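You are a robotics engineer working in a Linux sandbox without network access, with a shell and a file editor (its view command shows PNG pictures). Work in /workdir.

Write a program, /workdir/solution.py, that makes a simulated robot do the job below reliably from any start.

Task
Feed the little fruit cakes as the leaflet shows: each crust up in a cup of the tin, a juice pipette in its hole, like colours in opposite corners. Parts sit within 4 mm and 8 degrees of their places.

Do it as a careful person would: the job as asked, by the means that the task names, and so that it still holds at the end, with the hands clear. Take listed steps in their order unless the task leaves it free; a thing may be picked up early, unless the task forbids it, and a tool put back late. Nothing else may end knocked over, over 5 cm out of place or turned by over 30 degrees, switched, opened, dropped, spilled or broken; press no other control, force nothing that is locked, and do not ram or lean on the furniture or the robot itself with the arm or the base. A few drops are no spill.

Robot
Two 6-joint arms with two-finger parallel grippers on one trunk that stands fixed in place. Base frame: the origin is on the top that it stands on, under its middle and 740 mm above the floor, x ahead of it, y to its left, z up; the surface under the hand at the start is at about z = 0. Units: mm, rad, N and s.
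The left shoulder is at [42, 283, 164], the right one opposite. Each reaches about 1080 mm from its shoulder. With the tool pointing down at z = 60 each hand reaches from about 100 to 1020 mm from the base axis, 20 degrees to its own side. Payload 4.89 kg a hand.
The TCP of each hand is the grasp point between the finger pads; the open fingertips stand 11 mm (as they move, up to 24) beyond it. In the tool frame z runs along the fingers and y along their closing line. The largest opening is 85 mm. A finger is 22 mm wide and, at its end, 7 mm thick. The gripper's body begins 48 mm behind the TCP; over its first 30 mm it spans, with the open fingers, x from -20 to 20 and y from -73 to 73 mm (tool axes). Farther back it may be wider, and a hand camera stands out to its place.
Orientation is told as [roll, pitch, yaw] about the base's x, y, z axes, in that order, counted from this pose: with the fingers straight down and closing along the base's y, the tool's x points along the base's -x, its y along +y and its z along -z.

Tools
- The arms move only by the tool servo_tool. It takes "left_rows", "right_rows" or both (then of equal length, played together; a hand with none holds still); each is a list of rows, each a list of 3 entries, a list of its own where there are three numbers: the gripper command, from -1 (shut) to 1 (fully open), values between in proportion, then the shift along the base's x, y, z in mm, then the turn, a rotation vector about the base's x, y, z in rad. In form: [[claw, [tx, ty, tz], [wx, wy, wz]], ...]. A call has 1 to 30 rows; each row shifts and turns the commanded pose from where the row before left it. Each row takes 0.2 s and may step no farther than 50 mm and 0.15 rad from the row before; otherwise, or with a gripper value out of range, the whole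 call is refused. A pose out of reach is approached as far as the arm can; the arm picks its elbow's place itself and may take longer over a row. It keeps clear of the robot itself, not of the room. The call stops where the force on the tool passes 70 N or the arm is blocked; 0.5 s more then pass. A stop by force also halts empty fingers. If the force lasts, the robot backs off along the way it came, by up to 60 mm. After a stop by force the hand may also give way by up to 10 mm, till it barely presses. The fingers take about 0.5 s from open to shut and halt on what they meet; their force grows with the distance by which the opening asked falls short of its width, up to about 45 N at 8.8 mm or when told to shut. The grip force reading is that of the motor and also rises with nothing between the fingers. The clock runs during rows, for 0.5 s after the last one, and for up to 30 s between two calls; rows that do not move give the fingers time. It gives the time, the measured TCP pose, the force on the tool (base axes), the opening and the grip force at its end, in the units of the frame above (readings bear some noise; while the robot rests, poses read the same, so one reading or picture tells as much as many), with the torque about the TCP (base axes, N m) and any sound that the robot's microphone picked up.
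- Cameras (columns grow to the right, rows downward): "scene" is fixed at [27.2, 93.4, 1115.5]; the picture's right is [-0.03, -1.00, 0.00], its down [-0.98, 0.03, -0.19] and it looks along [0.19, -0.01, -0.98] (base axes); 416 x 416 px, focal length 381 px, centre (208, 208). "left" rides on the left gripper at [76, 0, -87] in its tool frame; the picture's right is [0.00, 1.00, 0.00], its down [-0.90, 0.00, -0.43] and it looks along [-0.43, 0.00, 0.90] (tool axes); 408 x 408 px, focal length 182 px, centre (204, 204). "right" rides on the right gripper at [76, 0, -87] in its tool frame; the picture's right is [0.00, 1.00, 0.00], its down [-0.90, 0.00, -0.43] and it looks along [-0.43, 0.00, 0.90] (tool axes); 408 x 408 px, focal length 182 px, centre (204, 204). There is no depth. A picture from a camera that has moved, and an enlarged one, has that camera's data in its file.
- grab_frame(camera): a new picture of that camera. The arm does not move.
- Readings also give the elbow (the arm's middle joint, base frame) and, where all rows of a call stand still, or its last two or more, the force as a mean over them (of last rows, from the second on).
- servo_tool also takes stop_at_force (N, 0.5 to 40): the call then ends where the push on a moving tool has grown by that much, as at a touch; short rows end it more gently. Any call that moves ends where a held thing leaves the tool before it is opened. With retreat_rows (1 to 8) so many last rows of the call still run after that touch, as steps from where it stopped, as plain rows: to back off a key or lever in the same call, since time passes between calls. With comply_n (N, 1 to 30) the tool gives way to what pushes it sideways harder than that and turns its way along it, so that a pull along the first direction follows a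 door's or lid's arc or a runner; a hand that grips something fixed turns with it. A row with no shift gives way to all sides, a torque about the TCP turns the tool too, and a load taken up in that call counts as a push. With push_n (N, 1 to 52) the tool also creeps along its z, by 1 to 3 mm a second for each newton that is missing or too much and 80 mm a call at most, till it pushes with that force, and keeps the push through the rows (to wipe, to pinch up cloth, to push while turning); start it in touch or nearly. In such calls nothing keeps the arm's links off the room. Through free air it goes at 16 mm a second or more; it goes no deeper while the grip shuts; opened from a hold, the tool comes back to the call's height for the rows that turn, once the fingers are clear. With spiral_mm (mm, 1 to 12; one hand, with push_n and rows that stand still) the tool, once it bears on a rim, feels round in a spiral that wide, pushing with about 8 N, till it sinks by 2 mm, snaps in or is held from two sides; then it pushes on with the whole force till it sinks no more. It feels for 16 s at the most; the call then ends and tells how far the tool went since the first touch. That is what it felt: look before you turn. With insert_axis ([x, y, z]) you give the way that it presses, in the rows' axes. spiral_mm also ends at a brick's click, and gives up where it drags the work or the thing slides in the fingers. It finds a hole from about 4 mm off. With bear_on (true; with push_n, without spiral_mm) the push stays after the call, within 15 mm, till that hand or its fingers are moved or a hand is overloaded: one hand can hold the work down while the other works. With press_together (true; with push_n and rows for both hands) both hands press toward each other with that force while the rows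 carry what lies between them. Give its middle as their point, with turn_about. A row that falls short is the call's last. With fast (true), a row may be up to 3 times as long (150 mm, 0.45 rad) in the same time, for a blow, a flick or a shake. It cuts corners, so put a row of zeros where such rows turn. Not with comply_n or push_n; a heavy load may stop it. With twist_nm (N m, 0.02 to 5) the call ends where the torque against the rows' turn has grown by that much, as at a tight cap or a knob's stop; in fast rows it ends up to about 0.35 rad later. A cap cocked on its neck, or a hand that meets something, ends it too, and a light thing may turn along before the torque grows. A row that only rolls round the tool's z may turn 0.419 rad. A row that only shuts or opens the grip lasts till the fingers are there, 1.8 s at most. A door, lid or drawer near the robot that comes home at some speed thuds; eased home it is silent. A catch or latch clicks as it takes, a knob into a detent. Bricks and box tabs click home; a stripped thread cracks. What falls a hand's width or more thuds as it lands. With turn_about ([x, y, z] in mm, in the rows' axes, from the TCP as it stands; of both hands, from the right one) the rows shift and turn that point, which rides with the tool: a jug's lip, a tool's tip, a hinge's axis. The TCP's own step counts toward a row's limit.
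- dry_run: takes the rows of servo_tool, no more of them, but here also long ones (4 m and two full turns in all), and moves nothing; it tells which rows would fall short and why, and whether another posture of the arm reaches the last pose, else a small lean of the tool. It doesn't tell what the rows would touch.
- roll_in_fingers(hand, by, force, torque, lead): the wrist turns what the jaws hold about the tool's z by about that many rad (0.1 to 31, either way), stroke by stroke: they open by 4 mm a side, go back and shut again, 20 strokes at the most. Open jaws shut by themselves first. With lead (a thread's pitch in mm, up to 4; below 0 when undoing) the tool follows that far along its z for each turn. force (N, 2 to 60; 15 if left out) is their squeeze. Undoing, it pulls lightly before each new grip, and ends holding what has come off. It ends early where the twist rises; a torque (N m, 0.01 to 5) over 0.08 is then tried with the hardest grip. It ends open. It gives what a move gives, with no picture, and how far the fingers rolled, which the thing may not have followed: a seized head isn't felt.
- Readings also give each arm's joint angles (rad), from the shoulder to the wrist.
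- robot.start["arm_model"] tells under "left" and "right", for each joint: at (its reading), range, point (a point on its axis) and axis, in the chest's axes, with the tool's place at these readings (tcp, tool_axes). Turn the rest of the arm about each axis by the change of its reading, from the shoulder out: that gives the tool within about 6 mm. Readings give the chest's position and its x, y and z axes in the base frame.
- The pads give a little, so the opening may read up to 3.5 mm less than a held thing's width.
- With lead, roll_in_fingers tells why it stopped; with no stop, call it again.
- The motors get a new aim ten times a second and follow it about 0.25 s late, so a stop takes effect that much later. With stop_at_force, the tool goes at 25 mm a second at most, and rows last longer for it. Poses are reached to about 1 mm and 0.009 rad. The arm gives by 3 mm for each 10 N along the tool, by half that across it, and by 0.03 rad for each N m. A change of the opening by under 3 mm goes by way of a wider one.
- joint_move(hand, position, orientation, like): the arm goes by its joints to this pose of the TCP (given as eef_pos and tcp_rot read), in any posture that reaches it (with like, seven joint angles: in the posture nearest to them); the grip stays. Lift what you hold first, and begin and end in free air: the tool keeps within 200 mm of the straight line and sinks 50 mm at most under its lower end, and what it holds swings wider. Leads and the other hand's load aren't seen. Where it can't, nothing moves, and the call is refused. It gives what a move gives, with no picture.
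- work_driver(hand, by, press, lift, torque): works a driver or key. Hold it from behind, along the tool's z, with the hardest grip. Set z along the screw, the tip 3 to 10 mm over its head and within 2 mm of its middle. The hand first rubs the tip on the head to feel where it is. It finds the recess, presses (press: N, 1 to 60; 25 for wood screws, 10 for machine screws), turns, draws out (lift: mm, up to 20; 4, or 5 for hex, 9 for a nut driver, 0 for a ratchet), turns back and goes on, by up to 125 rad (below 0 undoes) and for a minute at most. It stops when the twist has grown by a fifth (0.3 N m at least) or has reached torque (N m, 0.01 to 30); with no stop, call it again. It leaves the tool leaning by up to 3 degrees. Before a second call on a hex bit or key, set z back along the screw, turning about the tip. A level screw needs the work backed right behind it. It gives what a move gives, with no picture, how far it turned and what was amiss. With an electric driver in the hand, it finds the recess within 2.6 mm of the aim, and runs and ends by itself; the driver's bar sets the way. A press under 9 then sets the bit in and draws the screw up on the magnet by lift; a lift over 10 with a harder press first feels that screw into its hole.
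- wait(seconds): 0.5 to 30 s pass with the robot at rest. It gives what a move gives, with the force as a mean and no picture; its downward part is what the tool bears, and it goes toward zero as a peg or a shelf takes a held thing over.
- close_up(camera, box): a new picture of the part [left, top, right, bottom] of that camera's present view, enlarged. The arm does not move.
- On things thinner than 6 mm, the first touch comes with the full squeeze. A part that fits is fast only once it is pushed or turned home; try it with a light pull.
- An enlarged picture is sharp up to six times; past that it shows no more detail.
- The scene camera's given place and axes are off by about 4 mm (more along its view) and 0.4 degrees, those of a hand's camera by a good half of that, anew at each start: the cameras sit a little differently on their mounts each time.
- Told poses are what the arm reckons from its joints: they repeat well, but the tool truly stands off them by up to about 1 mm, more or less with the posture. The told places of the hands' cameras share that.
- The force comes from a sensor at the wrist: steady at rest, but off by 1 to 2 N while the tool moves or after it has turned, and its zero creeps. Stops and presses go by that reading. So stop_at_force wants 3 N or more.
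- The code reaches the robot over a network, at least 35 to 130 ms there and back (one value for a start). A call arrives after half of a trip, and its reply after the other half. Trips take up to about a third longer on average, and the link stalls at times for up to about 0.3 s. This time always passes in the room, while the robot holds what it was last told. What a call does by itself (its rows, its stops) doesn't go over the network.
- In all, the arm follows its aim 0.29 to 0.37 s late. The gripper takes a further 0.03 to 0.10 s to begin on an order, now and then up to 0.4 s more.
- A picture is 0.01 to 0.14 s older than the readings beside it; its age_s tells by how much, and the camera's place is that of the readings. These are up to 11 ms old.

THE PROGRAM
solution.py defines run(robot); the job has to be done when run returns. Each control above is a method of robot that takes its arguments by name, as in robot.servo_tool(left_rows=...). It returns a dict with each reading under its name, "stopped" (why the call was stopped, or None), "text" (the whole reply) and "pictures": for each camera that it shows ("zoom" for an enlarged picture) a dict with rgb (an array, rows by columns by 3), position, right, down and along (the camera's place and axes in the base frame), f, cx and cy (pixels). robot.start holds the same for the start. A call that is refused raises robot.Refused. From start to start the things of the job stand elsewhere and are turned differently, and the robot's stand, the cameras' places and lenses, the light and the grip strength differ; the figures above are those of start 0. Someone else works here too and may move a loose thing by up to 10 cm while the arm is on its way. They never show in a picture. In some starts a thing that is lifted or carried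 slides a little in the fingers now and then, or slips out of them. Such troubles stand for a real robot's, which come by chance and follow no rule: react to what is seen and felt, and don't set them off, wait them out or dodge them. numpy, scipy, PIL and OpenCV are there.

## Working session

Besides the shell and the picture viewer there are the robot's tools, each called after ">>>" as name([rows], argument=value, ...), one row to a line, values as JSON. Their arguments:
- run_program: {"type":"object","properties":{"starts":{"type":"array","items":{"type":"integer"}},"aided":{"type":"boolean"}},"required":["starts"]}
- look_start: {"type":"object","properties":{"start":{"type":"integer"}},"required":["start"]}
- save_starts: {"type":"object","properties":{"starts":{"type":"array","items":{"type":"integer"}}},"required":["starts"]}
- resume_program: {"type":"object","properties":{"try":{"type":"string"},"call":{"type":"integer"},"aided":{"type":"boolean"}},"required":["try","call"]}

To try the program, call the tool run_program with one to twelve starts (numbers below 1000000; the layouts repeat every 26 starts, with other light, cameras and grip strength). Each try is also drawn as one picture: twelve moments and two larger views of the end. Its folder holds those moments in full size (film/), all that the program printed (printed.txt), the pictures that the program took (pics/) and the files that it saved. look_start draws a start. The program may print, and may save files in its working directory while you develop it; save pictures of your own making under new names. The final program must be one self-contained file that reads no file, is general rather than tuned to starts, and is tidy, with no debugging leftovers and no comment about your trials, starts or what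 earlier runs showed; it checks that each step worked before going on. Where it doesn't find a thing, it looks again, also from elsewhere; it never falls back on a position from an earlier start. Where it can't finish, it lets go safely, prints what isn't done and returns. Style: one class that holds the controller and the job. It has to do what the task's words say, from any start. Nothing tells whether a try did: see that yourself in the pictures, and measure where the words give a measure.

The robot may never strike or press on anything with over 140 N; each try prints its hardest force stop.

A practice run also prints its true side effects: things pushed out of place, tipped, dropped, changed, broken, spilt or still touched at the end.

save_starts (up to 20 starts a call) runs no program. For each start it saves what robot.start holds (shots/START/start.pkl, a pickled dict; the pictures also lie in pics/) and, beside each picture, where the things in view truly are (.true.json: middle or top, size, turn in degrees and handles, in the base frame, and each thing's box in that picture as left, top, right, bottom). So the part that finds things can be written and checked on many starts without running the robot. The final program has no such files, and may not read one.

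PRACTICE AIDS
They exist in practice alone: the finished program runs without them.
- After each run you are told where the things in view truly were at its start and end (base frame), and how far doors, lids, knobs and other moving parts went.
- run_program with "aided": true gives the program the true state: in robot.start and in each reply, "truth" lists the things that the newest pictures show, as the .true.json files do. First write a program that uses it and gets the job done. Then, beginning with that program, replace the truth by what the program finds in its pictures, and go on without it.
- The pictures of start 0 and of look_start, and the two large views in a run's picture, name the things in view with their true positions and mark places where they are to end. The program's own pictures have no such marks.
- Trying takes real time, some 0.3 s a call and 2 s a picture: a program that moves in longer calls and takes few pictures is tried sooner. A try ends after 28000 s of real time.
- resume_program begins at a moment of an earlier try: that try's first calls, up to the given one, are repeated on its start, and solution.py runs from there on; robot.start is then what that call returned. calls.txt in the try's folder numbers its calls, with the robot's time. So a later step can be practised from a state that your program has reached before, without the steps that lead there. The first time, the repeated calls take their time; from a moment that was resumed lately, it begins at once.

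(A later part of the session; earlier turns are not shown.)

```bash
cd /workdir; cp solution.py my/final_v2.py; sed -n 1,420p solution.py
```

```text
"""Feed the little fruit cakes: four cakes crust up in the tin, a juice pipette in each.

Lengths are in mm and angles in rad. A pose is a pair (position, rotation matrix) in the base frame.
"""
import itertools
from contextlib import suppress
from types import SimpleNamespace as Record

import cv2
import numpy as np
from scipy import ndimage
from scipy.optimize import least_squares
from scipy.sparse.csgraph import dijkstra
from scipy.spatial.distance import cdist
from scipy.spatial.transform import Rotation

HANDS = ("left", "right")
OTHER = {"left": "right", "right": "left"}
AHEAD, LEFT, UP = np.eye(3)
DOWN = np.diag([-1.0, 1.0, -1.0])

# The left arm with all joints at zero; the right arm is its mirror image.
MIRROR = {"left": np.array([1.0, 1.0, 1.0]), "right": np.array([1.0, -1.0, 1.0])}
JOINT_POINTS = np.array([[60, 420, 164], [60, 282, 164], [60, 413, 589],
                         [60, 413, 981], [60, 286, 981], [160, 186, 981]], float)
JOINT_AXES = np.array([[0, 0, -1], [0, 1, 0], [0, 1, 0], [0, -1, 0], [1, 0, 0], [0, 1, 0]], float)
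JOINT_LOW = np.array([-2.0, -1.5, 0.35, -1.0, 0.45, -2.95])
JOINT_HIGH = np.array([2.0, 1.8, 2.76, 4.6, 2.69, 2.95])
ZERO_TCP = np.array([160.0, 44.0, 981.0])
ZERO_TOOL = np.array([[-1.0, 0, 0], [0, 0, -1], [0, -1, 0]])
UPPER_ARM, FOREARM, WRIST_SIDE, WRIST_LINK, HAND_LENGTH = 425.0, 392.0, 134.0, 100.0, 242.0
# Capsules round the links: joints before the link, both ends, radius.
LINKS = [(1, (60, 420, 100), (60, 420, 195), 62), (2, (60, 360, 164), (60, 250, 164), 63),
         (2, (60, 282, 164), (60, 282, 589), 50), (2, (60, 250, 589), (60, 400, 589), 63),
         (3, (60, 413, 589), (60, 413, 981), 42), (3, (60, 440, 981), (60, 286, 981), 44),
         (4, (32, 286, 981), (160, 286, 981), 44), (5, (160, 314, 981), (160, 170, 981), 43)]
TRUNK = [((-5, 0, 100), (-195, 0, 840), 24), ((-190, -90, 850), (-190, 90, 850), 100), ((0, 0, 10), (0, 0, 45), 50),
         ((-100, 12, 88), (68, 12, 88), 15), ((-100, -12, 88), (68, -12, 88), 15)]
FULL_OPENING = 85.0
JOINT_WEIGHT = np.array([500.0, 550.0, 450.0, 280.0, 240.0, 130.0])
TRAVEL_FLOOR = 95.0
SIZE = {"cake": (27.5, 25.0), "apple": (7.5, 33.0), "grape": (7.5, 33.0)}
CAMERA_PLACE = np.array([76.0, 0.0, -87.0])
CAMERA_AXES = np.array([[0.0, -0.9025, -0.4307], [1.0, 0.0, 0.0], [0.0, -0.4307, 0.9025]])
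# Tool positions with yaw and pitch: for resting, for looking over the table, and for calibrating a camera.
PARK = {"left": ((430, 200, 600), 0.0, 0.0), "right": ((440, -480, 560), 0.0, 0.0)}
SURVEY_HEIGHT = 430.0
SURVEY = {"left": [((430, 300), 0.0, 0.0), ((420, 470), -1.57, 0.1), ((340, 30), -1.57, 0.0), ((330, -230), -0.3, 0.0),
                   ((330, 0), 0.3, 0.1), ((250, 60), 1.57, -0.2), ((380, 300), 1.57, 0.0)],
          "right": [((380, -300), -1.57, 0.0), ((250, -60), -1.57, -0.2), ((340, -100), 1.57, 0.0),
                    ((430, -400), 0.0, 0.0), ((420, -600), 1.57, 0.1), ((380, -800), -1.57, 0.0),
                    ((380, -950), 0.0, 0.0)]}
CALIBRATION = [((330, -90, 330), 1.4, 0.0), ((320, -180, 180), 1.4, 0.0), ((320, -180, 180), -0.1, 0.0),
               ((320, -180, 180), -1.6, 0.0), ((380, -230, 310), -0.6, 0.2)]
# Convex pieces of each part: colour, and rings (height along the part's axis from its middle, radius).
CAKE = [(-25.0, 23.0), (-23.5, 24.55), (18.0, 27.6), (22.9, 17.0), (25.2, 5.0)]
BULB = [(0.0, 2.2), (6.0, 7.4), (25.6, 7.4), (28.4, 6.85), (30.8, 5.25), (32.45, 2.8), (33.0, 0.1)]
STEM_TIP = [(-33.0, 1.0), (-30.0, 2.0)]
BODY = {"cake": CAKE, "apple": BULB, "grape": BULB}
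NAMES = {"cake": "cake", "apple": "apple pipette", "grape": "grape pipette"}
COUNT = {"cake": 4, "apple": 2, "grape": 2}
BODY_HEIGHT = {"cake": 0.0, "apple": 17.0, "grape": 17.0}
BOX_SIZE = {"tin": (172.0, 172.0, 27.0), "board": (176.0, 176.0, 18.0), "rack": (176.0, 48.0, 30.0)}
TABLE_CORNER = (-50.0, -1100.0)
CUP_OFFSET = 42.0
LEAFLET_WIDTH, LEAFLET_HEIGHT, LEAFLET_SLOPE = 420.0, 297.0, np.radians(63)
FINE_REACH = 1.5
# Soft limits (none, full, full, none) of hue in degrees, saturation and brightness relative to white paper.
COLOURS = {"cake": ((-2, 6, 22, 26), (0.3, 0.55, 2, 3), None),
           "apple": ((20, 24, 42, 48), (0.58, 0.74, 2, 3), (0.3, 0.5, 8, 9)),
           "grape": ((-50, -38, -2, 8), (0.22, 0.42, 2, 3), (0.04, 0.1, 8, 9)),
           "grape with sheen": ((-50, -38, 19, 25), (0.22, 0.42, 2, 3), (0.04, 0.1, 8, 9)),
           "wood": ((20, 26, 42, 50), (0.2, 0.33, 2, 3), (0.3, 0.55, 8, 9)),
           "white": (None, (-2, -1, 0.17, 0.28), (0.58, 0.85, 8, 9)),
           "pale": (None, (-2, -1, 0.25, 0.62), None),
           "light": (None, (-2, -1, 0.62, 0.72), (0.5, 0.75, 8, 9)),
           "table": (None, (-2, -1, 0.2, 0.3), (-2, -1, 0.55, 0.8))}
GOOD_FIT = {"cake": 0.55, "apple": 0.45, "grape": 0.4}
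SURE_FIT = 0.72
GOOD_HOLD = {"cake": 0.5, "apple": 0.72, "grape": 0.72}
CAKE_SEAT, PIPETTE_SEAT = 27.0, 28.0
LYING_HEIGHT = {"cake": 26.3, "apple": 7.4, "grape": 7.4}
STEM_DEPTH = 29.0
HOVER = 142.0
MAX_LEAN, MAX_ROLL = np.radians(62), 0.72
# Ways to hold a part across its diameter: height of the contact on the part's axis, its place across the pad and
# behind the pad's tip, and a cost.
BULB_HOLDS = [(17, 0, 13, 0), (19, 0, 5, 150), (19, 6, 5, 200), (19, -6, 5, 200), (16, 7, 4, 250), (16, -7, 4, 250)]
HOLDS = {"cake": [(15, 0, 10, 0), (2, 0, 13, 0), (15, 5, 7, 80), (15, -5, 7, 80), (2, 5, 6, 150), (2, -5, 6, 150),
                  (-10, 0, 10, 150)], "apple": BULB_HOLDS, "grape": BULB_HOLDS}
SQUEEZE, END_SQUEEZE = 7.5, 5.0
# Play between the open fingers and the part, and its cost.
PLAYS = [(20.0, 0), (9.0, 150), (5.0, 500)]
REGRASP_COST = 900.0
FAR_LEFT, FAR_RIGHT, NEAR_LEFT, NEAR_RIGHT = (1, 1), (1, -1), (-1, 1), (-1, -1)
CUP_NAMES = {FAR_LEFT: "far left", FAR_RIGHT: "far right", NEAR_LEFT: "near left", NEAR_RIGHT: "near right"}
STEPS = [("cake", FAR_RIGHT), ("cake", FAR_LEFT), ("cake", NEAR_RIGHT), ("cake", NEAR_LEFT),
         ("apple", NEAR_LEFT), ("apple", FAR_RIGHT), ("grape", FAR_LEFT), ("grape", NEAR_RIGHT)]
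SEAT_DISTANCE, SEAT_ANGLE = 3.5, np.radians(7)
MAX_MOVES, PATIENCE = 60, 20


class CakeFeeder:
    """The controller and the job. A step that fails raises RuntimeError; the job then looks again and goes on."""

    def __init__(self, robot):
        self.robot = robot
        self.troubles = (RuntimeError, ValueError, cv2.error, robot.Refused)
        self.state = dict(robot.start)
        self.width = {hand: FULL_OPENING for hand in HANDS}
        self.held = {hand: None for hand in HANDS}
        self.mount = {hand: np.zeros(6) for hand in HANDS}
        self.white = {}
        self.random = np.random.default_rng(0)
        self.calibrated = set()
        self.active = "left"
        # Until the room has been seen, the arms keep near the trunk and above anything that may stand on the table.
        self.walls = Record(back=680.0, left=540.0)
        self.boxes = {"unseen": Record(centre=np.zeros(3), axes=np.eye(3), half=np.array([2e3, 2e3, 300]), margin=0)}
        self.failed_postures = {hand: np.zeros((0, 6)) for hand in HANDS}
        self.visited = {hand: [] for hand in HANDS}
        self.parts = []
        self.lost = False
        self.link_balls = [(count, self.chain(a, b, radius)) for count, a, b, radius in LINKS]
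        self.link_index = np.concatenate([[index] * len(balls) for index, (_, balls) in enumerate(self.link_balls)])
        self.trunk_balls = np.vstack([self.chain(*capsule) for capsule in TRUNK])

    # ------------------------------------------------------------------ geometry

    @staticmethod
    def unit(vectors):
        vectors = np.asarray(vectors, float)
        return vectors / np.maximum(np.linalg.norm(vectors, axis=-1, keepdims=True), 1e-9)

    @staticmethod
    def turn(rotation_vectors):
        return Rotation.from_rotvec(rotation_vectors).as_matrix()

    @staticmethod
    def turn_between(start, end):
        return Rotation.from_matrix(end @ start.T).as_rotvec()

    def tool_axes(self, yaw, pitch=0.0, roll=0.0):
        """The tool pointing down, leaned about its closing line and across it, then turned about the vertical."""
        return self.turn([0, 0, yaw]) @ self.turn([roll, 0, 0]) @ self.turn([0, pitch, 0]) @ DOWN

    # ---------------------------------------------------------------- kinematics

    def link_frames(self, joints):
        """For many postures, the motion of each link of the left arm away from the zero posture."""
        rotation, shift, frames = np.eye(3)[None], np.zeros((1, 3)), []
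        for angles, point, axis in zip(np.atleast_2d(joints).T, JOINT_POINTS, JOINT_AXES):
            turned = rotation @ self.turn(angles[:, None] * axis)
            rotation, shift = turned, shift + rotation @ point - turned @ point
            frames.append((rotation, shift))
        return frames

    def forward(self, hand, joints):
        rotation, shift = self.link_frames(joints)[-1]
        mirror = MIRROR[hand]
        return (rotation @ ZERO_TCP + shift) * mirror, rotation @ ZERO_TOOL * np.outer(mirror, mirror)

    def inverse(self, hand, positions, rotations):
        """Elbow-up joint angles for many poses; NaN where a pose is out of reach."""
        mirror = MIRROR[hand]
        rotations = np.reshape(rotations, (-1, 3, 3)) * np.outer(mirror, mirror)
        x, y, z = (np.reshape(positions, (-1, 3)) * mirror - HAND_LENGTH * rotations[:, :, 2] - JOINT_POINTS[0]).T
        reach = np.sqrt(np.maximum(x * x + y * y - WRIST_SIDE ** 2, 0))
        pan = np.arctan2(-WRIST_SIDE, reach) - np.arctan2(y, x)
        wrist = self.turn(pan[:, None] * UP) @ rotations @ ZERO_TOOL.T
        pitch = np.arctan2(wrist[:, 0, 1], wrist[:, 2, 1])
        ahead, above = reach - WRIST_LINK * np.cos(pitch), z + WRIST_LINK * np.sin(pitch)
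        bend = (ahead ** 2 + above ** 2 - UPPER_ARM ** 2 - FOREARM ** 2) / (2 * UPPER_ARM * FOREARM)
        elbow = np.arccos(np.clip(bend, -1, 1))
        lift = np.arctan2(ahead, above) - np.arctan2(FOREARM * np.sin(elbow), UPPER_ARM + FOREARM * np.cos(elbow))
        joints = np.stack([pan, lift, elbow, lift + elbow - pitch, np.arccos(np.clip(wrist[:, 1, 1], -1, 1)),
                           np.arctan2(wrist[:, 1, 0], -wrist[:, 1, 2])], axis=1)
        joints[(reach < 90) | (joints < JOINT_LOW).any(1) | (joints > JOINT_HIGH).any(1)] = np.nan
        return joints

    def pose(self, hand):
        turned = Rotation.from_euler("xyz", self.state[hand + "_tcp_rot"]).as_matrix()
        return np.array(self.state[hand + "_eef_pos"], float), turned @ DOWN

    def joints(self, hand):
        return np.delete(np.array(self.state[hand + "_joint angles"], float), 2)

    # ---------------------------------------------------------------- clearance

    @staticmethod
    def fingertip(width):
        """How far the fingertips stand beyond the TCP at this opening."""
        return np.sqrt(57.0 ** 2 - (width / 2 - 5.5) ** 2) - 32.7

    def hand_balls(self, width, load=None):
        """Balls (x, y, z, radius) that fill the gripper, its camera and its load, in the tool frame."""
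        tip, half = self.fingertip(width), width / 2
        balls = [(0, 0, -100, 40), (82, 0, -99, 21), (58, 0, -112, 10), (-46, 0, -90, 19), (-46, 0, -106, 19)]
        for side, edge in itertools.product((-1, 1), repeat=2):
            balls += [(7.5 * edge, side * (half + 3.5), tip - back, 4) for back in (3.5, 11)]
            balls += [(6 * edge, side * (half + 6), tip - back, 6) for back in (20, 30)]
            balls += [(6 * edge, side * (half + 12), tip - 46, 13), (5 * edge, side * (half + 19), tip - 62, 14),
                      (5 * edge, side * (0.6 * half + 33), -74, 15), (8 * edge, side * 22, -72, 24)]
        if load is not None:
            radius, half_length = SIZE[load.kind]
            reach = max(half_length - radius, 0) * load.axis
            balls += list(self.chain(load.centre - reach, load.centre + reach, 1.25 * radius))
        return np.array(balls, float)

    @staticmethod
    def chain(start, end, radius):
        """Balls (x, y, z, radius) that fill a capsule."""
        count = int(np.linalg.norm(np.subtract(end, start)) / (0.8 * radius)) + 2
        return np.linspace([*start, radius], [*end, radius], count)

    @staticmethod
    def carried(balls, positions, rotations):
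        """The same balls for each of many poses."""
        centres = balls[:, :3] @ rotations.transpose(0, 2, 1) + positions[:, None]
        return np.concatenate([centres, np.broadcast_to(balls[:, 3:], centres.shape[:2] + (1,))], axis=2)

    def arm_balls(self, hand, joints):
        frames = self.link_frames(joints)
        balls = [self.carried(balls, *frames[count - 1][::-1]) for count, balls in self.link_balls]
        return np.concatenate(balls, axis=1) * np.append(MIRROR[hand], 1)

    def foot_balls(self, hand):
        return self.chain((60, 420, 10), (60, 420, 50), 77) * np.append(MIRROR[hand], 1)

    def standing_balls(self, hand, joints=None):
        """One whole arm, as it stands or in the given posture."""
        joints = self.joints(hand) if joints is None else joints
        tool = self.hand_balls(self.state[hand + "_opening"], self.held[hand])
        return np.vstack([self.arm_balls(hand, joints)[0], self.carried(tool, *self.forward(hand, joints))[0],
                          self.foot_balls(hand)])

    @staticmethod
    def outside(excess):
        """Signed distance to a solid, from how far a point lies beyond each pair of its faces."""
        return np.linalg.norm(np.maximum(excess, 0), axis=-1) + np.minimum(excess.max(axis=-1), 0)

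    def box_distance(self, box, points):
        return self.outside(np.abs((points - box.centre) @ box.axes) - box.half)

    @staticmethod
    def box_shift(before, after):
        """How far a box has moved, at its edge."""
        return np.linalg.norm((after.centre - before.centre)[:, None] + (after.axes - before.axes) * after.half,
                              axis=0).max()

    def part_distance(self, part, points):
        offset = points - part.centre
        along = offset @ part.axis
        across = np.sqrt(np.maximum((offset ** 2).sum(-1) - along ** 2, 0))
        return self.outside(np.stack([across, np.abs(along)], axis=-1) - SIZE[part.kind])

    @staticmethod
    def gap(moving, fixed):
        """For each posture, the least distance between two sets of balls."""
        if fixed.ndim == 2:
            apart = cdist(moving[..., :3].reshape(-1, 3), fixed[:, :3]).reshape(*moving.shape[:2], -1)
        else:
            apart = np.linalg.norm(moving[:, :, None, :3] - fixed[:, None, :, :3], axis=-1)
        return (apart - moving[:, :, 3:] - fixed[..., None, :, 3]).min(axis=(1, 2))

    def slack(self, hand, joints, width, load=None, ignore=None, floor=0.0, other=None):
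        """For many postures, the room left beyond the safety margins; below zero where one is broken."""
        joints = np.atleast_2d(joints)
        result = np.full(len(joints), -np.inf)
        valid = ~np.isnan(joints[:, 0])
        if not valid.any():
            return result
        positions, rotations = self.forward(hand, joints[valid])
        tool = self.hand_balls(width, load)
        gripper, arm = self.carried(tool, positions, rotations), self.arm_balls(hand, joints[valid])
        link = self.link_index
        outer = np.concatenate([gripper, arm[:, link >= 4]], axis=1)
        margin = np.concatenate([np.where(tool[:, 3] < 7, 1.5, 4.0), np.full((link >= 4).sum(), 10.0)])
        points, padded = outer[..., :3], outer[..., 3] + margin
        distances = [points[..., 2] - floor]
        distances += [self.box_distance(box, points) - box.margin for box in self.boxes.values()]
        distances += [self.part_distance(part, points) for part in self.parts if part is not ignore]
        whole = np.concatenate([gripper, arm[:, link >= 1]], axis=1)
        wrist = np.concatenate([gripper, arm[:, link >= 5]], axis=1)
        result[valid] = np.min([
            (np.min(distances, axis=0) - padded).min(axis=1),
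            self.walls.back - 15 - (whole[..., 0] + whole[..., 3]).max(axis=1),
            self.walls.left - 15 - (whole[..., 1] + whole[..., 3]).max(axis=1),
            self.gap(whole, self.trunk_balls) - 7,
            0.4 * (self.gap(whole, self.standing_balls(OTHER[hand], other)) - 25),
            0.4 * (self.gap(wrist, arm[:, link <= 1]) - 18),
            0.4 * (self.gap(wrist, self.foot_balls(hand)) - 22),
            self.gap(wrist, arm[:, link <= 3]) - 15,
            self.gap(gripper, arm[:, link == 4]) - 10,
            np.linalg.norm((positions - HAND_LENGTH * rotations[:, :, 2] - JOINT_POINTS[0] * MIRROR[hand])[:, :2],
                           axis=1) - 175], axis=0)
        return result

    # ------------------------------------------------------------------- moving

    def way_is_free(self, hand, start, end, floor, ends):
        """Whether the straight line in joint space keeps some extra room, less near the ends of the whole path."""
        count = int(np.abs((end - start) * JOINT_WEIGHT).sum() / 25) + 2
        postures = np.linspace(start, end, count)
        needed = np.full(count, 12.0)
        for posture, room in ends:
            needed = np.minimum(needed, room - 2 + 0.05 * np.abs((postures - posture) * JOINT_WEIGHT).sum(axis=1))
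        return bool((self.slack(hand, postures, self.width[hand], self.held[hand], floor=floor) >= needed).all())

    def plan_path(self, hand, goal):
        """Postures that lead to the goal above all things on the table, or None."""
        start, width, load = self.joints(hand), self.width[hand], self.held[hand]
        for floor in (TRAVEL_FLOOR, 70.0, 0.0):
            room = self.slack(hand, [start, goal], width, load, floor=floor)
            if room.min() >= 0:
                break
        if room[1] < -2:
            return None
        ends = list(zip((start, goal), room))
        if self.way_is_free(hand, start, goal, floor, ends):
            return [start, goal]
        positions, rotations = self.forward(hand, [start, goal])
        for spread in (0.25, 0.5, 0.8, 0.5, 0.8):
            shifts = [rise * UP for rise in (50, 120, 220, 320)] + [-back * rotations[:, :, 2] for back in (60, 140)]
            shifts += list(self.random.normal(0, 160 * spread, (5, 3)) + 40 * UP)
            drawn = start + self.random.random((150, 1)) * (goal - start) + self.random.normal(0, spread, (150, 6))
            drawn = np.vstack([self.inverse(hand, positions + shift, rotations) for shift in shifts]
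                              + self.visited[hand][-8:] * (spread > 0.3) + [np.clip(drawn, JOINT_LOW, JOINT_HIGH)])
            nodes = np.vstack([start, goal, drawn[self.slack(hand, drawn, width, load, floor=floor) > 12][:60]])
            heights = (load is not None) * np.maximum(self.forward(hand, nodes)[0][:, 2] - positions[:, 2].max(), 0)
            lengths, checked = cdist(nodes * JOINT_WEIGHT, nodes * JOINT_WEIGHT) + 60 + heights + heights[:, None], {}
            for _ in range(120):
                before = dijkstra(lengths, indices=1, return_predecessors=True)[1]
                if before[0] < 0:
                    break
                route = [0]
                while route[-1] != 1:
                    route.append(before[route[-1]])
                for a, b in zip(route, route[1:]):
                    if (a, b) not in checked:
                        checked[a, b] = checked[b, a] = self.way_is_free(hand, nodes[a], nodes[b], floor, ends)
                    if not checked[a, b]:
                        lengths[a, b] = lengths[b, a] = 0
                        break
                else:
                    return list(nodes[route])
        return None

    def servo(self, hand, steps, **options):
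        """Plays (shift, turn) steps at the present opening; returns why the robot stopped, or None."""
        claw = float(np.clip(2 * self.width[hand] / FULL_OPENING - 1, -1, 1))
        rows = [[claw, [float(v) for v in shift], [float(v) for v in turn]] for shift, turn in steps]
        reply = self.robot.servo_tool(**{hand + "_rows": rows}, **options)
        self.state.update(reply)
        for side, load in self.held.items():
            if load and self.state[side + "_opening"] < self.width[side] + 1.2:
                self.held[side] = None
                raise RuntimeError(f"the {NAMES[load.kind]} slipped out of the fingers")
        return reply["stopped"]

    def follow(self, hand, poses, rest=1, **options):
        """Moves the tool through close poses; returns why the robot stopped, or None."""
        poses = list(poses) + [poses[-1]] * rest
        for first in range(0, len(poses), 30):
            chain = [self.pose(hand)] + poses[first:first + 30]
            steps = [(b[0] - a[0], self.turn_between(a[1], b[1])) for a, b in zip(chain, chain[1:])]
            if np.linalg.norm(steps[0][0]) > 49.9 or np.linalg.norm(steps[0][1]) > 0.149:
                return "fell short"
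            stopped = self.servo(hand, steps, **options)
            if stopped:
                return stopped
        return None

    @staticmethod
    def eased(rows):
        """Shares of a way that would take so many rows at full speed, with a gentle start and end."""
        steps = np.array([0.4] + [1.0] * max(int(np.ceil(rows - 1.2)), 0) + [0.55, 0.25])
        return np.cumsum(steps) / steps.sum()

    def glide(self, hand, position, rotation, step=25.0, **options):
        """A straight move; returns why the robot stopped, or None."""
        start, start_rotation = self.pose(hand)
        turn = self.turn_between(start_rotation, rotation)
        shares = self.eased(max(np.linalg.norm(position - start) / step, np.linalg.norm(turn) / 0.12))
        return self.follow(hand, [(start + share * (position - start), self.turn(share * turn) @ start_rotation)
                                  for share in shares], **options)

    def is_at(self, hand, position, rotation, tolerance=4.0):
        here, turned = self.pose(hand)
        return (np.linalg.norm(here - position) < tolerance
                and np.linalg.norm(self.turn_between(turned, rotation)) < 0.04)

    def travel(self, hand, goal):
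        """Takes the arm to a posture round all known obstacles; tells whether it got there."""
        target = [value[0] for value in self.forward(hand, goal)]
        for _ in range(2):
            if self.is_at(hand, *target, tolerance=1.5):
                return True
            path = self.plan_path(hand, goal)
            if path is None:
                return False
            self.visited[hand] += path[:-1]
            poses = []
            for start, end in zip(path, path[1:]):
                positions, rotations = self.forward(hand, np.linspace(start, end, 21))
                turns = Rotation.from_matrix(rotations[1:] @ rotations[:-1].transpose(0, 2, 1)).magnitude()
                rows = max(20 * np.linalg.norm(np.diff(positions, axis=0), axis=1).max() / 42,
                           20 * turns.max() / 0.135, np.abs(end - start).max() / 0.16)
                poses += zip(*self.forward(hand, start + self.eased(rows)[:, None] * (end - start)))
            if self.follow(hand, poses):
                return False
            if self.is_at(hand, *target):
                return True
        return False

    def set_opening(self, hand, width, rows=3):
        self.width[hand] = float(np.clip(width, 0, FULL_OPENING))
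        self.servo(hand, [(np.zeros(3), np.zeros(3))] * rows)
        return self.state[hand + "_opening"]
```

>>> run_program(starts=[78000,78001,78002,78003,78004,78005,78006,78007,78008,78009,78010,78011])

```text
start 78000: the program ran to its end; ended at 488 s after 303 calls; force stops 0; side effects: none; picture: runs/041_start78000/film.png
truly, at the start (base frame, mm): four cup tin middle [325.0, 124.0, 14.0], turned -83.0 degrees; little fruit cake middle [192.0, 538.0, 26.0], turned -180.0 degrees; apple juice pipette middle [184.0, -33.0, 37.0], turned -94.0 degrees; little fruit cake middle [175.0, 154.0, 25.0], turned -127.0 degrees; grape juice pipette middle [228.0, -36.0, 37.0], turned -94.0 degrees; little fruit cake middle [413.0, 306.0, 26.0], turned -109.0 degrees; apple juice pipette middle [316.0, -40.0, 37.0], turned -94.0 degrees; little fruit cake middle [299.0, 484.0, 33.0], turned 117.0 degrees; grape juice pipette middle [271.0, -39.0, 37.0], turned -94.0 degrees; cake feeding leaflet middle [597.0, 172.0, 133.0], turned -88.0 degrees; cooling board middle [265.0, 372.0, 9.0], turned -94.0 degrees; pipette rack middle [250.0, -37.0, 15.0], turned -94.0 degrees
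truly, at the end (base frame, mm): four cup tin middle [325.0, 124.0, 14.0], turned -83.0 degrees; little fruit cake middle [278.0, 161.0, 27.0], turned -64.0 degrees; apple juice pipette middle [372.0, 86.0, 55.0], turned -64.0 degrees; little fruit cake middle [372.0, 86.0, 27.0], turned -113.0 degrees; grape juice pipette middle [289.0, 77.0, 55.0], turned -80.0 degrees; little fruit cake middle [289.0, 77.0, 27.0], turned -62.0 degrees; apple juice pipette middle [279.0, 161.0, 55.0], turned -80.0 degrees; little fruit cake middle [361.0, 170.0, 27.0], turned 29.0 degrees; grape juice pipette middle [361.0, 170.0, 55.0], turned -63.0 degrees
Done: four cakes in the tin, each with its pipette.

start 78001: the program ran to its end; ended at 432 s after 272 calls; force stops 0; side effects: none; picture: runs/041_start78001/film.png
truly, at the start (base frame, mm): four cup tin middle [306.0, -21.0, 14.0], turned -88.0 degrees; little fruit cake middle [290.0, 239.0, 43.0], turned -36.0 degrees; apple juice pipette middle [224.0, -181.0, 37.0], turned -86.0 degrees; little fruit cake middle [106.0, -96.0, 25.0], turned 78.0 degrees; grape juice pipette middle [268.0, -178.0, 37.0], turned -86.0 degrees; little fruit cake middle [123.0, 147.0, 25.0], turned 9.0 degrees; apple juice pipette middle [356.0, -170.0, 37.0], turned -86.0 degrees; little fruit cake middle [447.0, 298.0, 26.0], turned -83.0 degrees; grape juice pipette middle [311.0, -175.0, 37.0], turned -86.0 degrees; cake feeding leaflet middle [556.0, -69.0, 133.0], turned -86.0 degrees; cooling board middle [299.0, 216.0, 9.0], turned -83.0 degrees; pipette rack middle [290.0, -176.0, 15.0], turned -86.0 degrees
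truly, at the end (base frame, mm): four cup tin middle [306.0, -21.0, 14.0], turned -88.0 degrees; little fruit cake middle [346.0, 23.0, 27.0], turned -51.0 degrees; apple juice pipette middle [261.0, 19.0, 55.0], turned -73.0 degrees; little fruit cake middle [350.0, -62.0, 27.0], turned 108.0 degrees; grape juice pipette middle [266.0, -66.0, 55.0], turned -69.0 degrees; little fruit cake middle [266.0, -65.0, 27.0], turned 69.0 degrees; apple juice pipette middle [349.0, -62.0, 55.0], turned -71.0 degrees; little fruit cake middle [261.0, 19.0, 27.0], turned -59.0 degrees; grape juice pipette middle [346.0, 22.0, 55.0], turned -70.0 degrees
Done: four cakes in the tin, each with its pipette.

start 78002: the program ran to its end; ended at 406 s after 254 calls; force stops 0; side effects: none; picture: runs/041_start78002/film.png
truly, at the start (base frame, mm): four cup tin middle [242.0, 28.0, 14.0], turned -79.0 degrees; little fruit cake middle [363.0, 285.0, 43.0], turned 150.0 degrees; apple juice pipette middle [203.0, -172.0, 37.0], turned -78.0 degrees; little fruit cake middle [407.0, 110.0, 25.0], turned -102.0 degrees; little fruit cake middle [181.0, 283.0, 25.0], turned 125.0 degrees; apple juice pipette middle [332.0, -142.0, 37.0], turned -78.0 degrees; little fruit cake middle [272.0, 375.0, 25.0], turned -120.0 degrees; grape juice pipette middle [289.0, -153.0, 37.0], turned -78.0 degrees; cake feeding leaflet middle [601.0, 38.0, 133.0], turned -86.0 degrees; pipette rack middle [268.0, -157.0, 15.0], turned -78.0 degrees
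truly, at the end (base frame, mm): four cup tin middle [242.0, 28.0, 14.0], turned -79.0 degrees; little fruit cake middle [275.0, 77.0, 27.0], turned 105.0 degrees; apple juice pipette middle [193.0, 62.0, 55.0], turned -153.0 degrees; little fruit cake middle [291.0, -5.0, 27.0], turned -116.0 degrees; grape juice pipette middle [209.0, -23.0, 55.0], turned -123.0 degrees; little fruit cake middle [208.0, -22.0, 27.0], turned -23.0 degrees; apple juice pipette middle [292.0, -5.0, 55.0], turned -78.0 degrees; little fruit cake middle [192.0, 61.0, 27.0], turned 45.0 degrees; grape juice pipette middle [276.0, 77.0, 55.0], turned -63.0 degrees
Done: four cakes in the tin, each with its pipette.

start 78003: the program ran to its end; ended at 413 s after 268 calls; force stops 0; side effects: none; picture: runs/041_start78003/film.png
truly, at the start (base frame, mm): four cup tin middle [286.0, 25.0, 14.0], turned -92.0 degrees; little fruit cake middle [182.0, 342.0, 33.0], turned 119.0 degrees; apple juice pipette middle [140.0, -172.0, 37.0], turned -69.0 degrees; little fruit cake middle [131.0, 205.0, 43.0], turned -6.0 degrees; grape juice pipette middle [182.0, -156.0, 37.0], turned -69.0 degrees; little fruit cake middle [-2.0, 255.0, 25.0], turned -72.0 degrees; apple juice pipette middle [264.0, -124.0, 37.0], turned -69.0 degrees; little fruit cake middle [267.0, 315.0, 25.0], turned 88.0 degrees; grape juice pipette middle [223.0, -141.0, 37.0], turned -69.0 degrees; cake feeding leaflet middle [530.0, 123.0, 133.0], turned -101.0 degrees
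truly, at the end (base frame, mm): four cup tin middle [286.0, 25.0, 14.0], turned -91.0 degrees; little fruit cake middle [243.0, -17.0, 27.0], turned -178.0 degrees; apple juice pipette middle [328.0, -19.0, 55.0], turned -71.0 degrees; little fruit cake middle [328.0, -18.0, 27.0], turned 69.0 degrees; grape juice pipette middle [243.0, -17.0, 55.0], turned -59.0 degrees; little fruit cake middle [245.0, 66.0, 27.0], turned -116.0 degrees; apple juice pipette middle [245.0, 66.0, 55.0], turned -58.0 degrees; little fruit cake middle [330.0, 65.0, 27.0], turned 43.0 degrees; grape juice pipette middle [331.0, 64.0, 55.0], turned -40.0 degrees
Done: four cakes in the tin, each with its pipette.

start 78004: the program ran to its end; ended at 387 s after 252 calls; force stops 0; side effects: none; picture: runs/041_start78004/film.png
truly, at the start (base frame, mm): four cup tin middle [288.0, 64.0, 14.0], turned -94.0 degrees; little fruit cake middle [232.0, 387.0, 25.0], turned -113.0 degrees; apple juice pipette middle [226.0, -84.0, 37.0], turned -102.0 degrees; little fruit cake middle [253.0, 299.0, 43.0], turned 40.0 degrees; grape juice pipette middle [269.0, -93.0, 37.0], turned -102.0 degrees; little fruit cake middle [150.0, 150.0, 25.0], turned 172.0 degrees; apple juice pipette middle [356.0, -110.0, 37.0], turned -102.0 degrees; little fruit cake middle [345.0, 417.0, 25.0], turned 78.0 degrees; grape juice pipette middle [312.0, -102.0, 37.0], turned -102.0 degrees; cake feeding leaflet middle [543.0, 119.0, 133.0], turned -95.0 degrees; pipette rack middle [292.0, -97.0, 15.0], turned -102.0 degrees; cooling board middle [316.0, 266.0, 9.0], turned -91.0 degrees
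truly, at the end (base frame, mm): four cup tin middle [288.0, 64.0, 14.0], turned -94.0 degrees; little fruit cake middle [244.0, 23.0, 27.0], turned 2.0 degrees; apple juice pipette middle [248.0, 107.0, 55.0], turned -87.0 degrees; little fruit cake middle [333.0, 103.0, 27.0], turned 14.0 degrees; grape juice pipette middle [243.0, 24.0, 55.0], turned -102.0 degrees; little fruit cake middle [327.0, 19.0, 27.0], turned 171.0 degrees; apple juice pipette middle [327.0, 19.0, 55.0], turned -87.0 degrees; little fruit cake middle [248.0, 107.0, 27.0], turned 15.0 degrees; grape juice pipette middle [333.0, 103.0, 55.0], turned -87.0 degrees
Done: four cakes in the tin, each with its pipette.

start 78005: the program ran to its end; ended at 394 s after 257 calls; force stops 0; side effects: none; picture: runs/041_start78005/film.png
truly, at the start (base frame, mm): four cup tin middle [312.0, 8.0, 14.0], turned -88.0 degrees; little fruit cake middle [174.0, 281.0, 43.0], turned 100.0 degrees; apple juice pipette middle [151.0, -125.0, 37.0], turned -97.0 degrees; little fruit cake middle [272.0, 202.0, 43.0], turned 64.0 degrees; grape juice pipette middle [195.0, -131.0, 37.0], turned -97.0 degrees; little fruit cake middle [281.0, 333.0, 33.0], turned -52.0 degrees; apple juice pipette middle [283.0, -141.0, 37.0], turned -97.0 degrees; little fruit cake middle [158.0, 42.0, 25.0], turned 97.0 degrees; grape juice pipette middle [239.0, -137.0, 37.0], turned -97.0 degrees; cake feeding leaflet middle [564.0, 54.0, 133.0], turned -90.0 degrees
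truly, at the end (base frame, mm): four cup tin middle [312.0, 8.0, 14.0], turned -88.0 degrees; little fruit cake middle [271.0, -35.0, 27.0], turned -49.0 degrees; apple juice pipette middle [355.0, -31.0, 55.0], turned -67.0 degrees; little fruit cake middle [354.0, 51.0, 27.0], turned 34.0 degrees; grape juice pipette middle [271.0, -35.0, 55.0], turned -82.0 degrees; little fruit cake middle [268.0, 48.0, 27.0], turned 127.0 degrees; apple juice pipette middle [267.0, 48.0, 55.0], turned -78.0 degrees; little fruit cake middle [355.0, -31.0, 27.0], turned 109.0 degrees; grape juice pipette middle [353.0, 51.0, 55.0], turned -69.0 degrees
Done: four cakes in the tin, each with its pipette.

start 78006: the program ran to its end; ended at 412 s after 263 calls; force stops 0; side effects: none; picture: runs/041_start78006/film.png
truly, at the start (base frame, mm): four cup tin middle [354.0, -24.0, 14.0], turned -87.0 degrees; little fruit cake middle [335.0, 129.0, 26.0], turned 95.0 degrees; apple juice pipette middle [269.0, -189.0, 37.0], turned -76.0 degrees; little fruit cake middle [178.0, 1.0, 25.0], turned -73.0 degrees; grape juice pipette middle [312.0, -178.0, 37.0], turned -76.0 degrees; little fruit cake middle [166.0, -119.0, 25.0], turned 70.0 degrees; apple juice pipette middle [398.0, -156.0, 37.0], turned -76.0 degrees; little fruit cake middle [273.0, 272.0, 43.0], turned -144.0 degrees; grape juice pipette middle [355.0, -168.0, 37.0], turned -76.0 degrees; cake feeding leaflet middle [585.0, 79.0, 133.0], turned -96.0 degrees; pipette rack middle [334.0, -172.0, 15.0], turned -76.0 degrees
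truly, at the end (base frame, mm): four cup tin middle [354.0, -23.0, 14.0], turned -88.0 degrees; little fruit cake middle [311.0, 19.0, 27.0], turned 46.0 degrees; apple juice pipette middle [398.0, -63.0, 55.0], turned -62.0 degrees; little fruit cake middle [395.0, 20.0, 27.0], turned -58.0 degrees; grape juice pipette middle [313.0, -68.0, 55.0], turned -63.0 degrees; little fruit cake middle [399.0, -63.0, 27.0], turned 100.0 degrees; apple juice pipette middle [311.0, 19.0, 55.0], turned -76.0 degrees; little fruit cake middle [313.0, -68.0, 27.0], turned 171.0 degrees; grape juice pipette middle [396.0, 20.0, 55.0], turned -63.0 degrees
Done: four cakes in the tin, each with its pipette.

start 78007: the program ran to its end; ended at 495 s after 313 calls; force stops 0; side effects: none; picture: runs/041_start78007/film.png
truly, at the start (base frame, mm): four cup tin middle [336.0, 32.0, 14.0], turned -97.0 degrees; little fruit cake middle [194.0, 239.0, 25.0], turned 51.0 degrees; apple juice pipette middle [208.0, -181.0, 37.0], turned -74.0 degrees; little fruit cake middle [177.0, 21.0, 25.0], turned 69.0 degrees; grape juice pipette middle [251.0, -169.0, 37.0], turned -74.0 degrees; little fruit cake middle [407.0, 281.0, 43.0], turned -31.0 degrees; apple juice pipette middle [335.0, -143.0, 37.0], turned -74.0 degrees; little fruit cake middle [217.0, 363.0, 25.0], turned -4.0 degrees; grape juice pipette middle [293.0, -157.0, 37.0], turned -74.0 degrees; cake feeding leaflet middle [601.0, -23.0, 133.0], turned -83.0 degrees; pipette rack middle [272.0, -162.0, 15.0], turned -74.0 degrees; cooling board middle [322.0, 247.0, 9.0], turned -96.0 degrees
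truly, at the end (base frame, mm): four cup tin middle [336.0, 32.0, 14.0], turned -97.0 degrees; little fruit cake middle [290.0, -5.0, 27.0], turned 126.0 degrees; apple juice pipette middle [372.0, -15.0, 55.0], turned -58.0 degrees; little fruit cake middle [373.0, -16.0, 27.0], turned 84.0 degrees; grape juice pipette middle [289.0, -5.0, 55.0], turned -59.0 degrees; little fruit cake middle [384.0, 68.0, 27.0], turned -61.0 degrees; apple juice pipette middle [298.0, 78.0, 55.0], turned -59.0 degrees; little fruit cake middle [298.0, 78.0, 27.0], turned 147.0 degrees; grape juice pipette middle [384.0, 69.0, 55.0], turned -59.0 degrees
Looking again: no cake shows where it was put.
Done: four cakes in the tin, each with its pipette.

start 78008: the program ran to its end; ended at 414 s after 273 calls; force stops 0; side effects: none; picture: runs/041_start78008/film.png
truly, at the start (base frame, mm): four cup tin middle [268.0, 34.0, 14.0], turned -95.0 degrees; little fruit cake middle [464.0, 288.0, 26.0], turned -85.0 degrees; apple juice pipette middle [212.0, -124.0, 37.0], turned -105.0 degrees; little fruit cake middle [320.0, 190.0, 43.0], turned -34.0 degrees; grape juice pipette middle [255.0, -135.0, 37.0], turned -105.0 degrees; little fruit cake middle [279.0, 292.0, 43.0], turned 29.0 degrees; apple juice pipette middle [341.0, -156.0, 37.0], turned -105.0 degrees; little fruit cake middle [178.0, 257.0, 25.0], turned 21.0 degrees; grape juice pipette middle [298.0, -146.0, 37.0], turned -105.0 degrees; cake feeding leaflet middle [580.0, 58.0, 133.0], turned -95.0 degrees
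truly, at the end (base frame, mm): four cup tin middle [268.0, 34.0, 14.0], turned -95.0 degrees; little fruit cake middle [230.0, 79.0, 27.0], turned 127.0 degrees; apple juice pipette middle [229.0, 79.0, 55.0], turned -90.0 degrees; little fruit cake middle [305.0, -12.0, 27.0], turned -63.0 degrees; grape juice pipette middle [313.0, 72.0, 55.0], turned -90.0 degrees; little fruit cake middle [313.0, 72.0, 27.0], turned -15.0 degrees; apple juice pipette middle [306.0, -12.0, 55.0], turned -104.0 degrees; little fruit cake middle [222.0, -4.0, 27.0], turned 111.0 degrees; grape juice pipette middle [222.0, -4.0, 55.0], turned -118.0 degrees
Done: four cakes in the tin, each with its pipette.

start 78009: the program ran to its end; ended at 396 s after 250 calls; force stops 0; side effects: none; picture: runs/041_start78009/film.png
truly, at the start (base frame, mm): four cup tin middle [349.0, 73.0, 14.0], turned -101.0 degrees; little fruit cake middle [176.0, 86.0, 25.0], turned -15.0 degrees; little fruit cake middle [206.0, 435.0, 25.0], turned 132.0 degrees; little fruit cake middle [366.0, 250.0, 33.0], turned -104.0 degrees; apple juice pipette middle [349.0, -136.0, 37.0], turned -114.0 degrees; little fruit cake middle [215.0, 302.0, 43.0], turned 94.0 degrees; grape juice pipette middle [308.0, -119.0, 37.0], turned -114.0 degrees; cake feeding leaflet middle [587.0, 78.0, 133.0], turned -87.0 degrees; pipette rack middle [289.0, -110.0, 15.0], turned -114.0 degrees
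truly, at the end (base frame, mm): four cup tin middle [349.0, 73.0, 14.0], turned -101.0 degrees; little fruit cake middle [382.0, 24.0, 27.0], turned -15.0 degrees; apple juice pipette middle [317.0, 122.0, 55.0], turned -93.0 degrees; little fruit cake middle [317.0, 122.0, 27.0], turned -108.0 degrees; grape juice pipette middle [300.0, 40.0, 55.0], turned -99.0 degrees; little fruit cake middle [398.0, 107.0, 27.0], turned -124.0 degrees; apple juice pipette middle [382.0, 25.0, 55.0], turned -100.0 degrees; little fruit cake middle [300.0, 40.0, 27.0], turned -41.0 degrees; grape juice pipette middle [398.0, 107.0, 55.0], turned -94.0 degrees
Done: four cakes in the tin, each with its pipette.

start 78010: the program ran to its end; ended at 452 s after 298 calls; force stops 0; side effects: none; picture: runs/041_start78010/film.png
truly, at the start (base frame, mm): four cup tin middle [312.0, 86.0, 14.0], turned -87.0 degrees; apple juice pipette middle [232.0, -101.0, 37.0], turned -96.0 degrees; little fruit cake middle [165.0, 206.0, 25.0], turned -127.0 degrees; grape juice pipette middle [275.0, -106.0, 37.0], turned -96.0 degrees; little fruit cake middle [313.0, 248.0, 43.0], turned 179.0 degrees; apple juice pipette middle [363.0, -113.0, 37.0], turned -96.0 degrees; little fruit cake middle [435.0, 446.0, 26.0], turned -24.0 degrees; grape juice pipette middle [319.0, -110.0, 37.0], turned -96.0 degrees; cake feeding leaflet middle [581.0, 23.0, 133.0], turned -100.0 degrees; cooling board middle [336.0, 323.0, 9.0], turned -96.0 degrees
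truly, at the end (base frame, mm): four cup tin middle [312.0, 86.0, 14.0], turned -87.0 degrees; little fruit cake middle [268.0, 125.0, 27.0], turned -115.0 degrees; apple juice pipette middle [267.0, 125.0, 55.0], turned -65.0 degrees; little fruit cake middle [353.0, 130.0, 27.0], turned -128.0 degrees; grape juice pipette middle [272.0, 43.0, 55.0], turned -81.0 degrees; little fruit cake middle [356.0, 45.0, 27.0], turned 150.0 degrees; apple juice pipette middle [356.0, 45.0, 55.0], turned -80.0 degrees; little fruit cake middle [273.0, 43.0, 27.0], turned -165.0 degrees; grape juice pipette middle [353.0, 131.0, 55.0], turned -64.0 degrees
Done: four cakes in the tin, each with its pipette.

start 78011: the program ran to its end; ended at 439 s after 280 calls; force stops 0; side effects: none; picture: runs/041_start78011/film.png
truly, at the start (base frame, mm): four cup tin middle [279.0, 80.0, 14.0], turned 8.0 degrees; little fruit cake middle [107.0, 188.0, 25.0], turned -70.0 degrees; apple juice pipette middle [246.0, -113.0, 37.0], turned -89.0 degrees; little fruit cake middle [251.0, 258.0, 43.0], turned -19.0 degrees; grape juice pipette middle [290.0, -112.0, 37.0], turned -89.0 degrees; little fruit cake middle [187.0, 372.0, 25.0], turned 151.0 degrees; apple juice pipette middle [378.0, -109.0, 37.0], turned -89.0 degrees; little fruit cake middle [374.0, 479.0, 25.0], turned -97.0 degrees; grape juice pipette middle [334.0, -111.0, 37.0], turned -89.0 degrees; cake feeding leaflet middle [539.0, 109.0, 133.0], turned -96.0 degrees; pipette rack middle [313.0, -111.0, 15.0], turned -89.0 degrees; cooling board middle [297.0, 296.0, 9.0], turned -96.0 degrees
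truly, at the end (base frame, mm): four cup tin middle [279.0, 80.0, 14.0], turned 8.0 degrees; little fruit cake middle [326.0, 44.0, 27.0], turned -129.0 degrees; apple juice pipette middle [231.0, 115.0, 55.0], turned -75.0 degrees; little fruit cake middle [314.0, 127.0, 27.0], turned -34.0 degrees; grape juice pipette middle [241.0, 31.0, 55.0], turned -74.0 degrees; little fruit cake middle [242.0, 31.0, 27.0], turned -149.0 degrees; apple juice pipette middle [326.0, 44.0, 55.0], turned -74.0 degrees; little fruit cake middle [232.0, 115.0, 27.0], turned 68.0 degrees; grape juice pipette middle [313.0, 127.0, 55.0], turned -74.0 degrees
Done: four cakes in the tin, each with its pipette.
```

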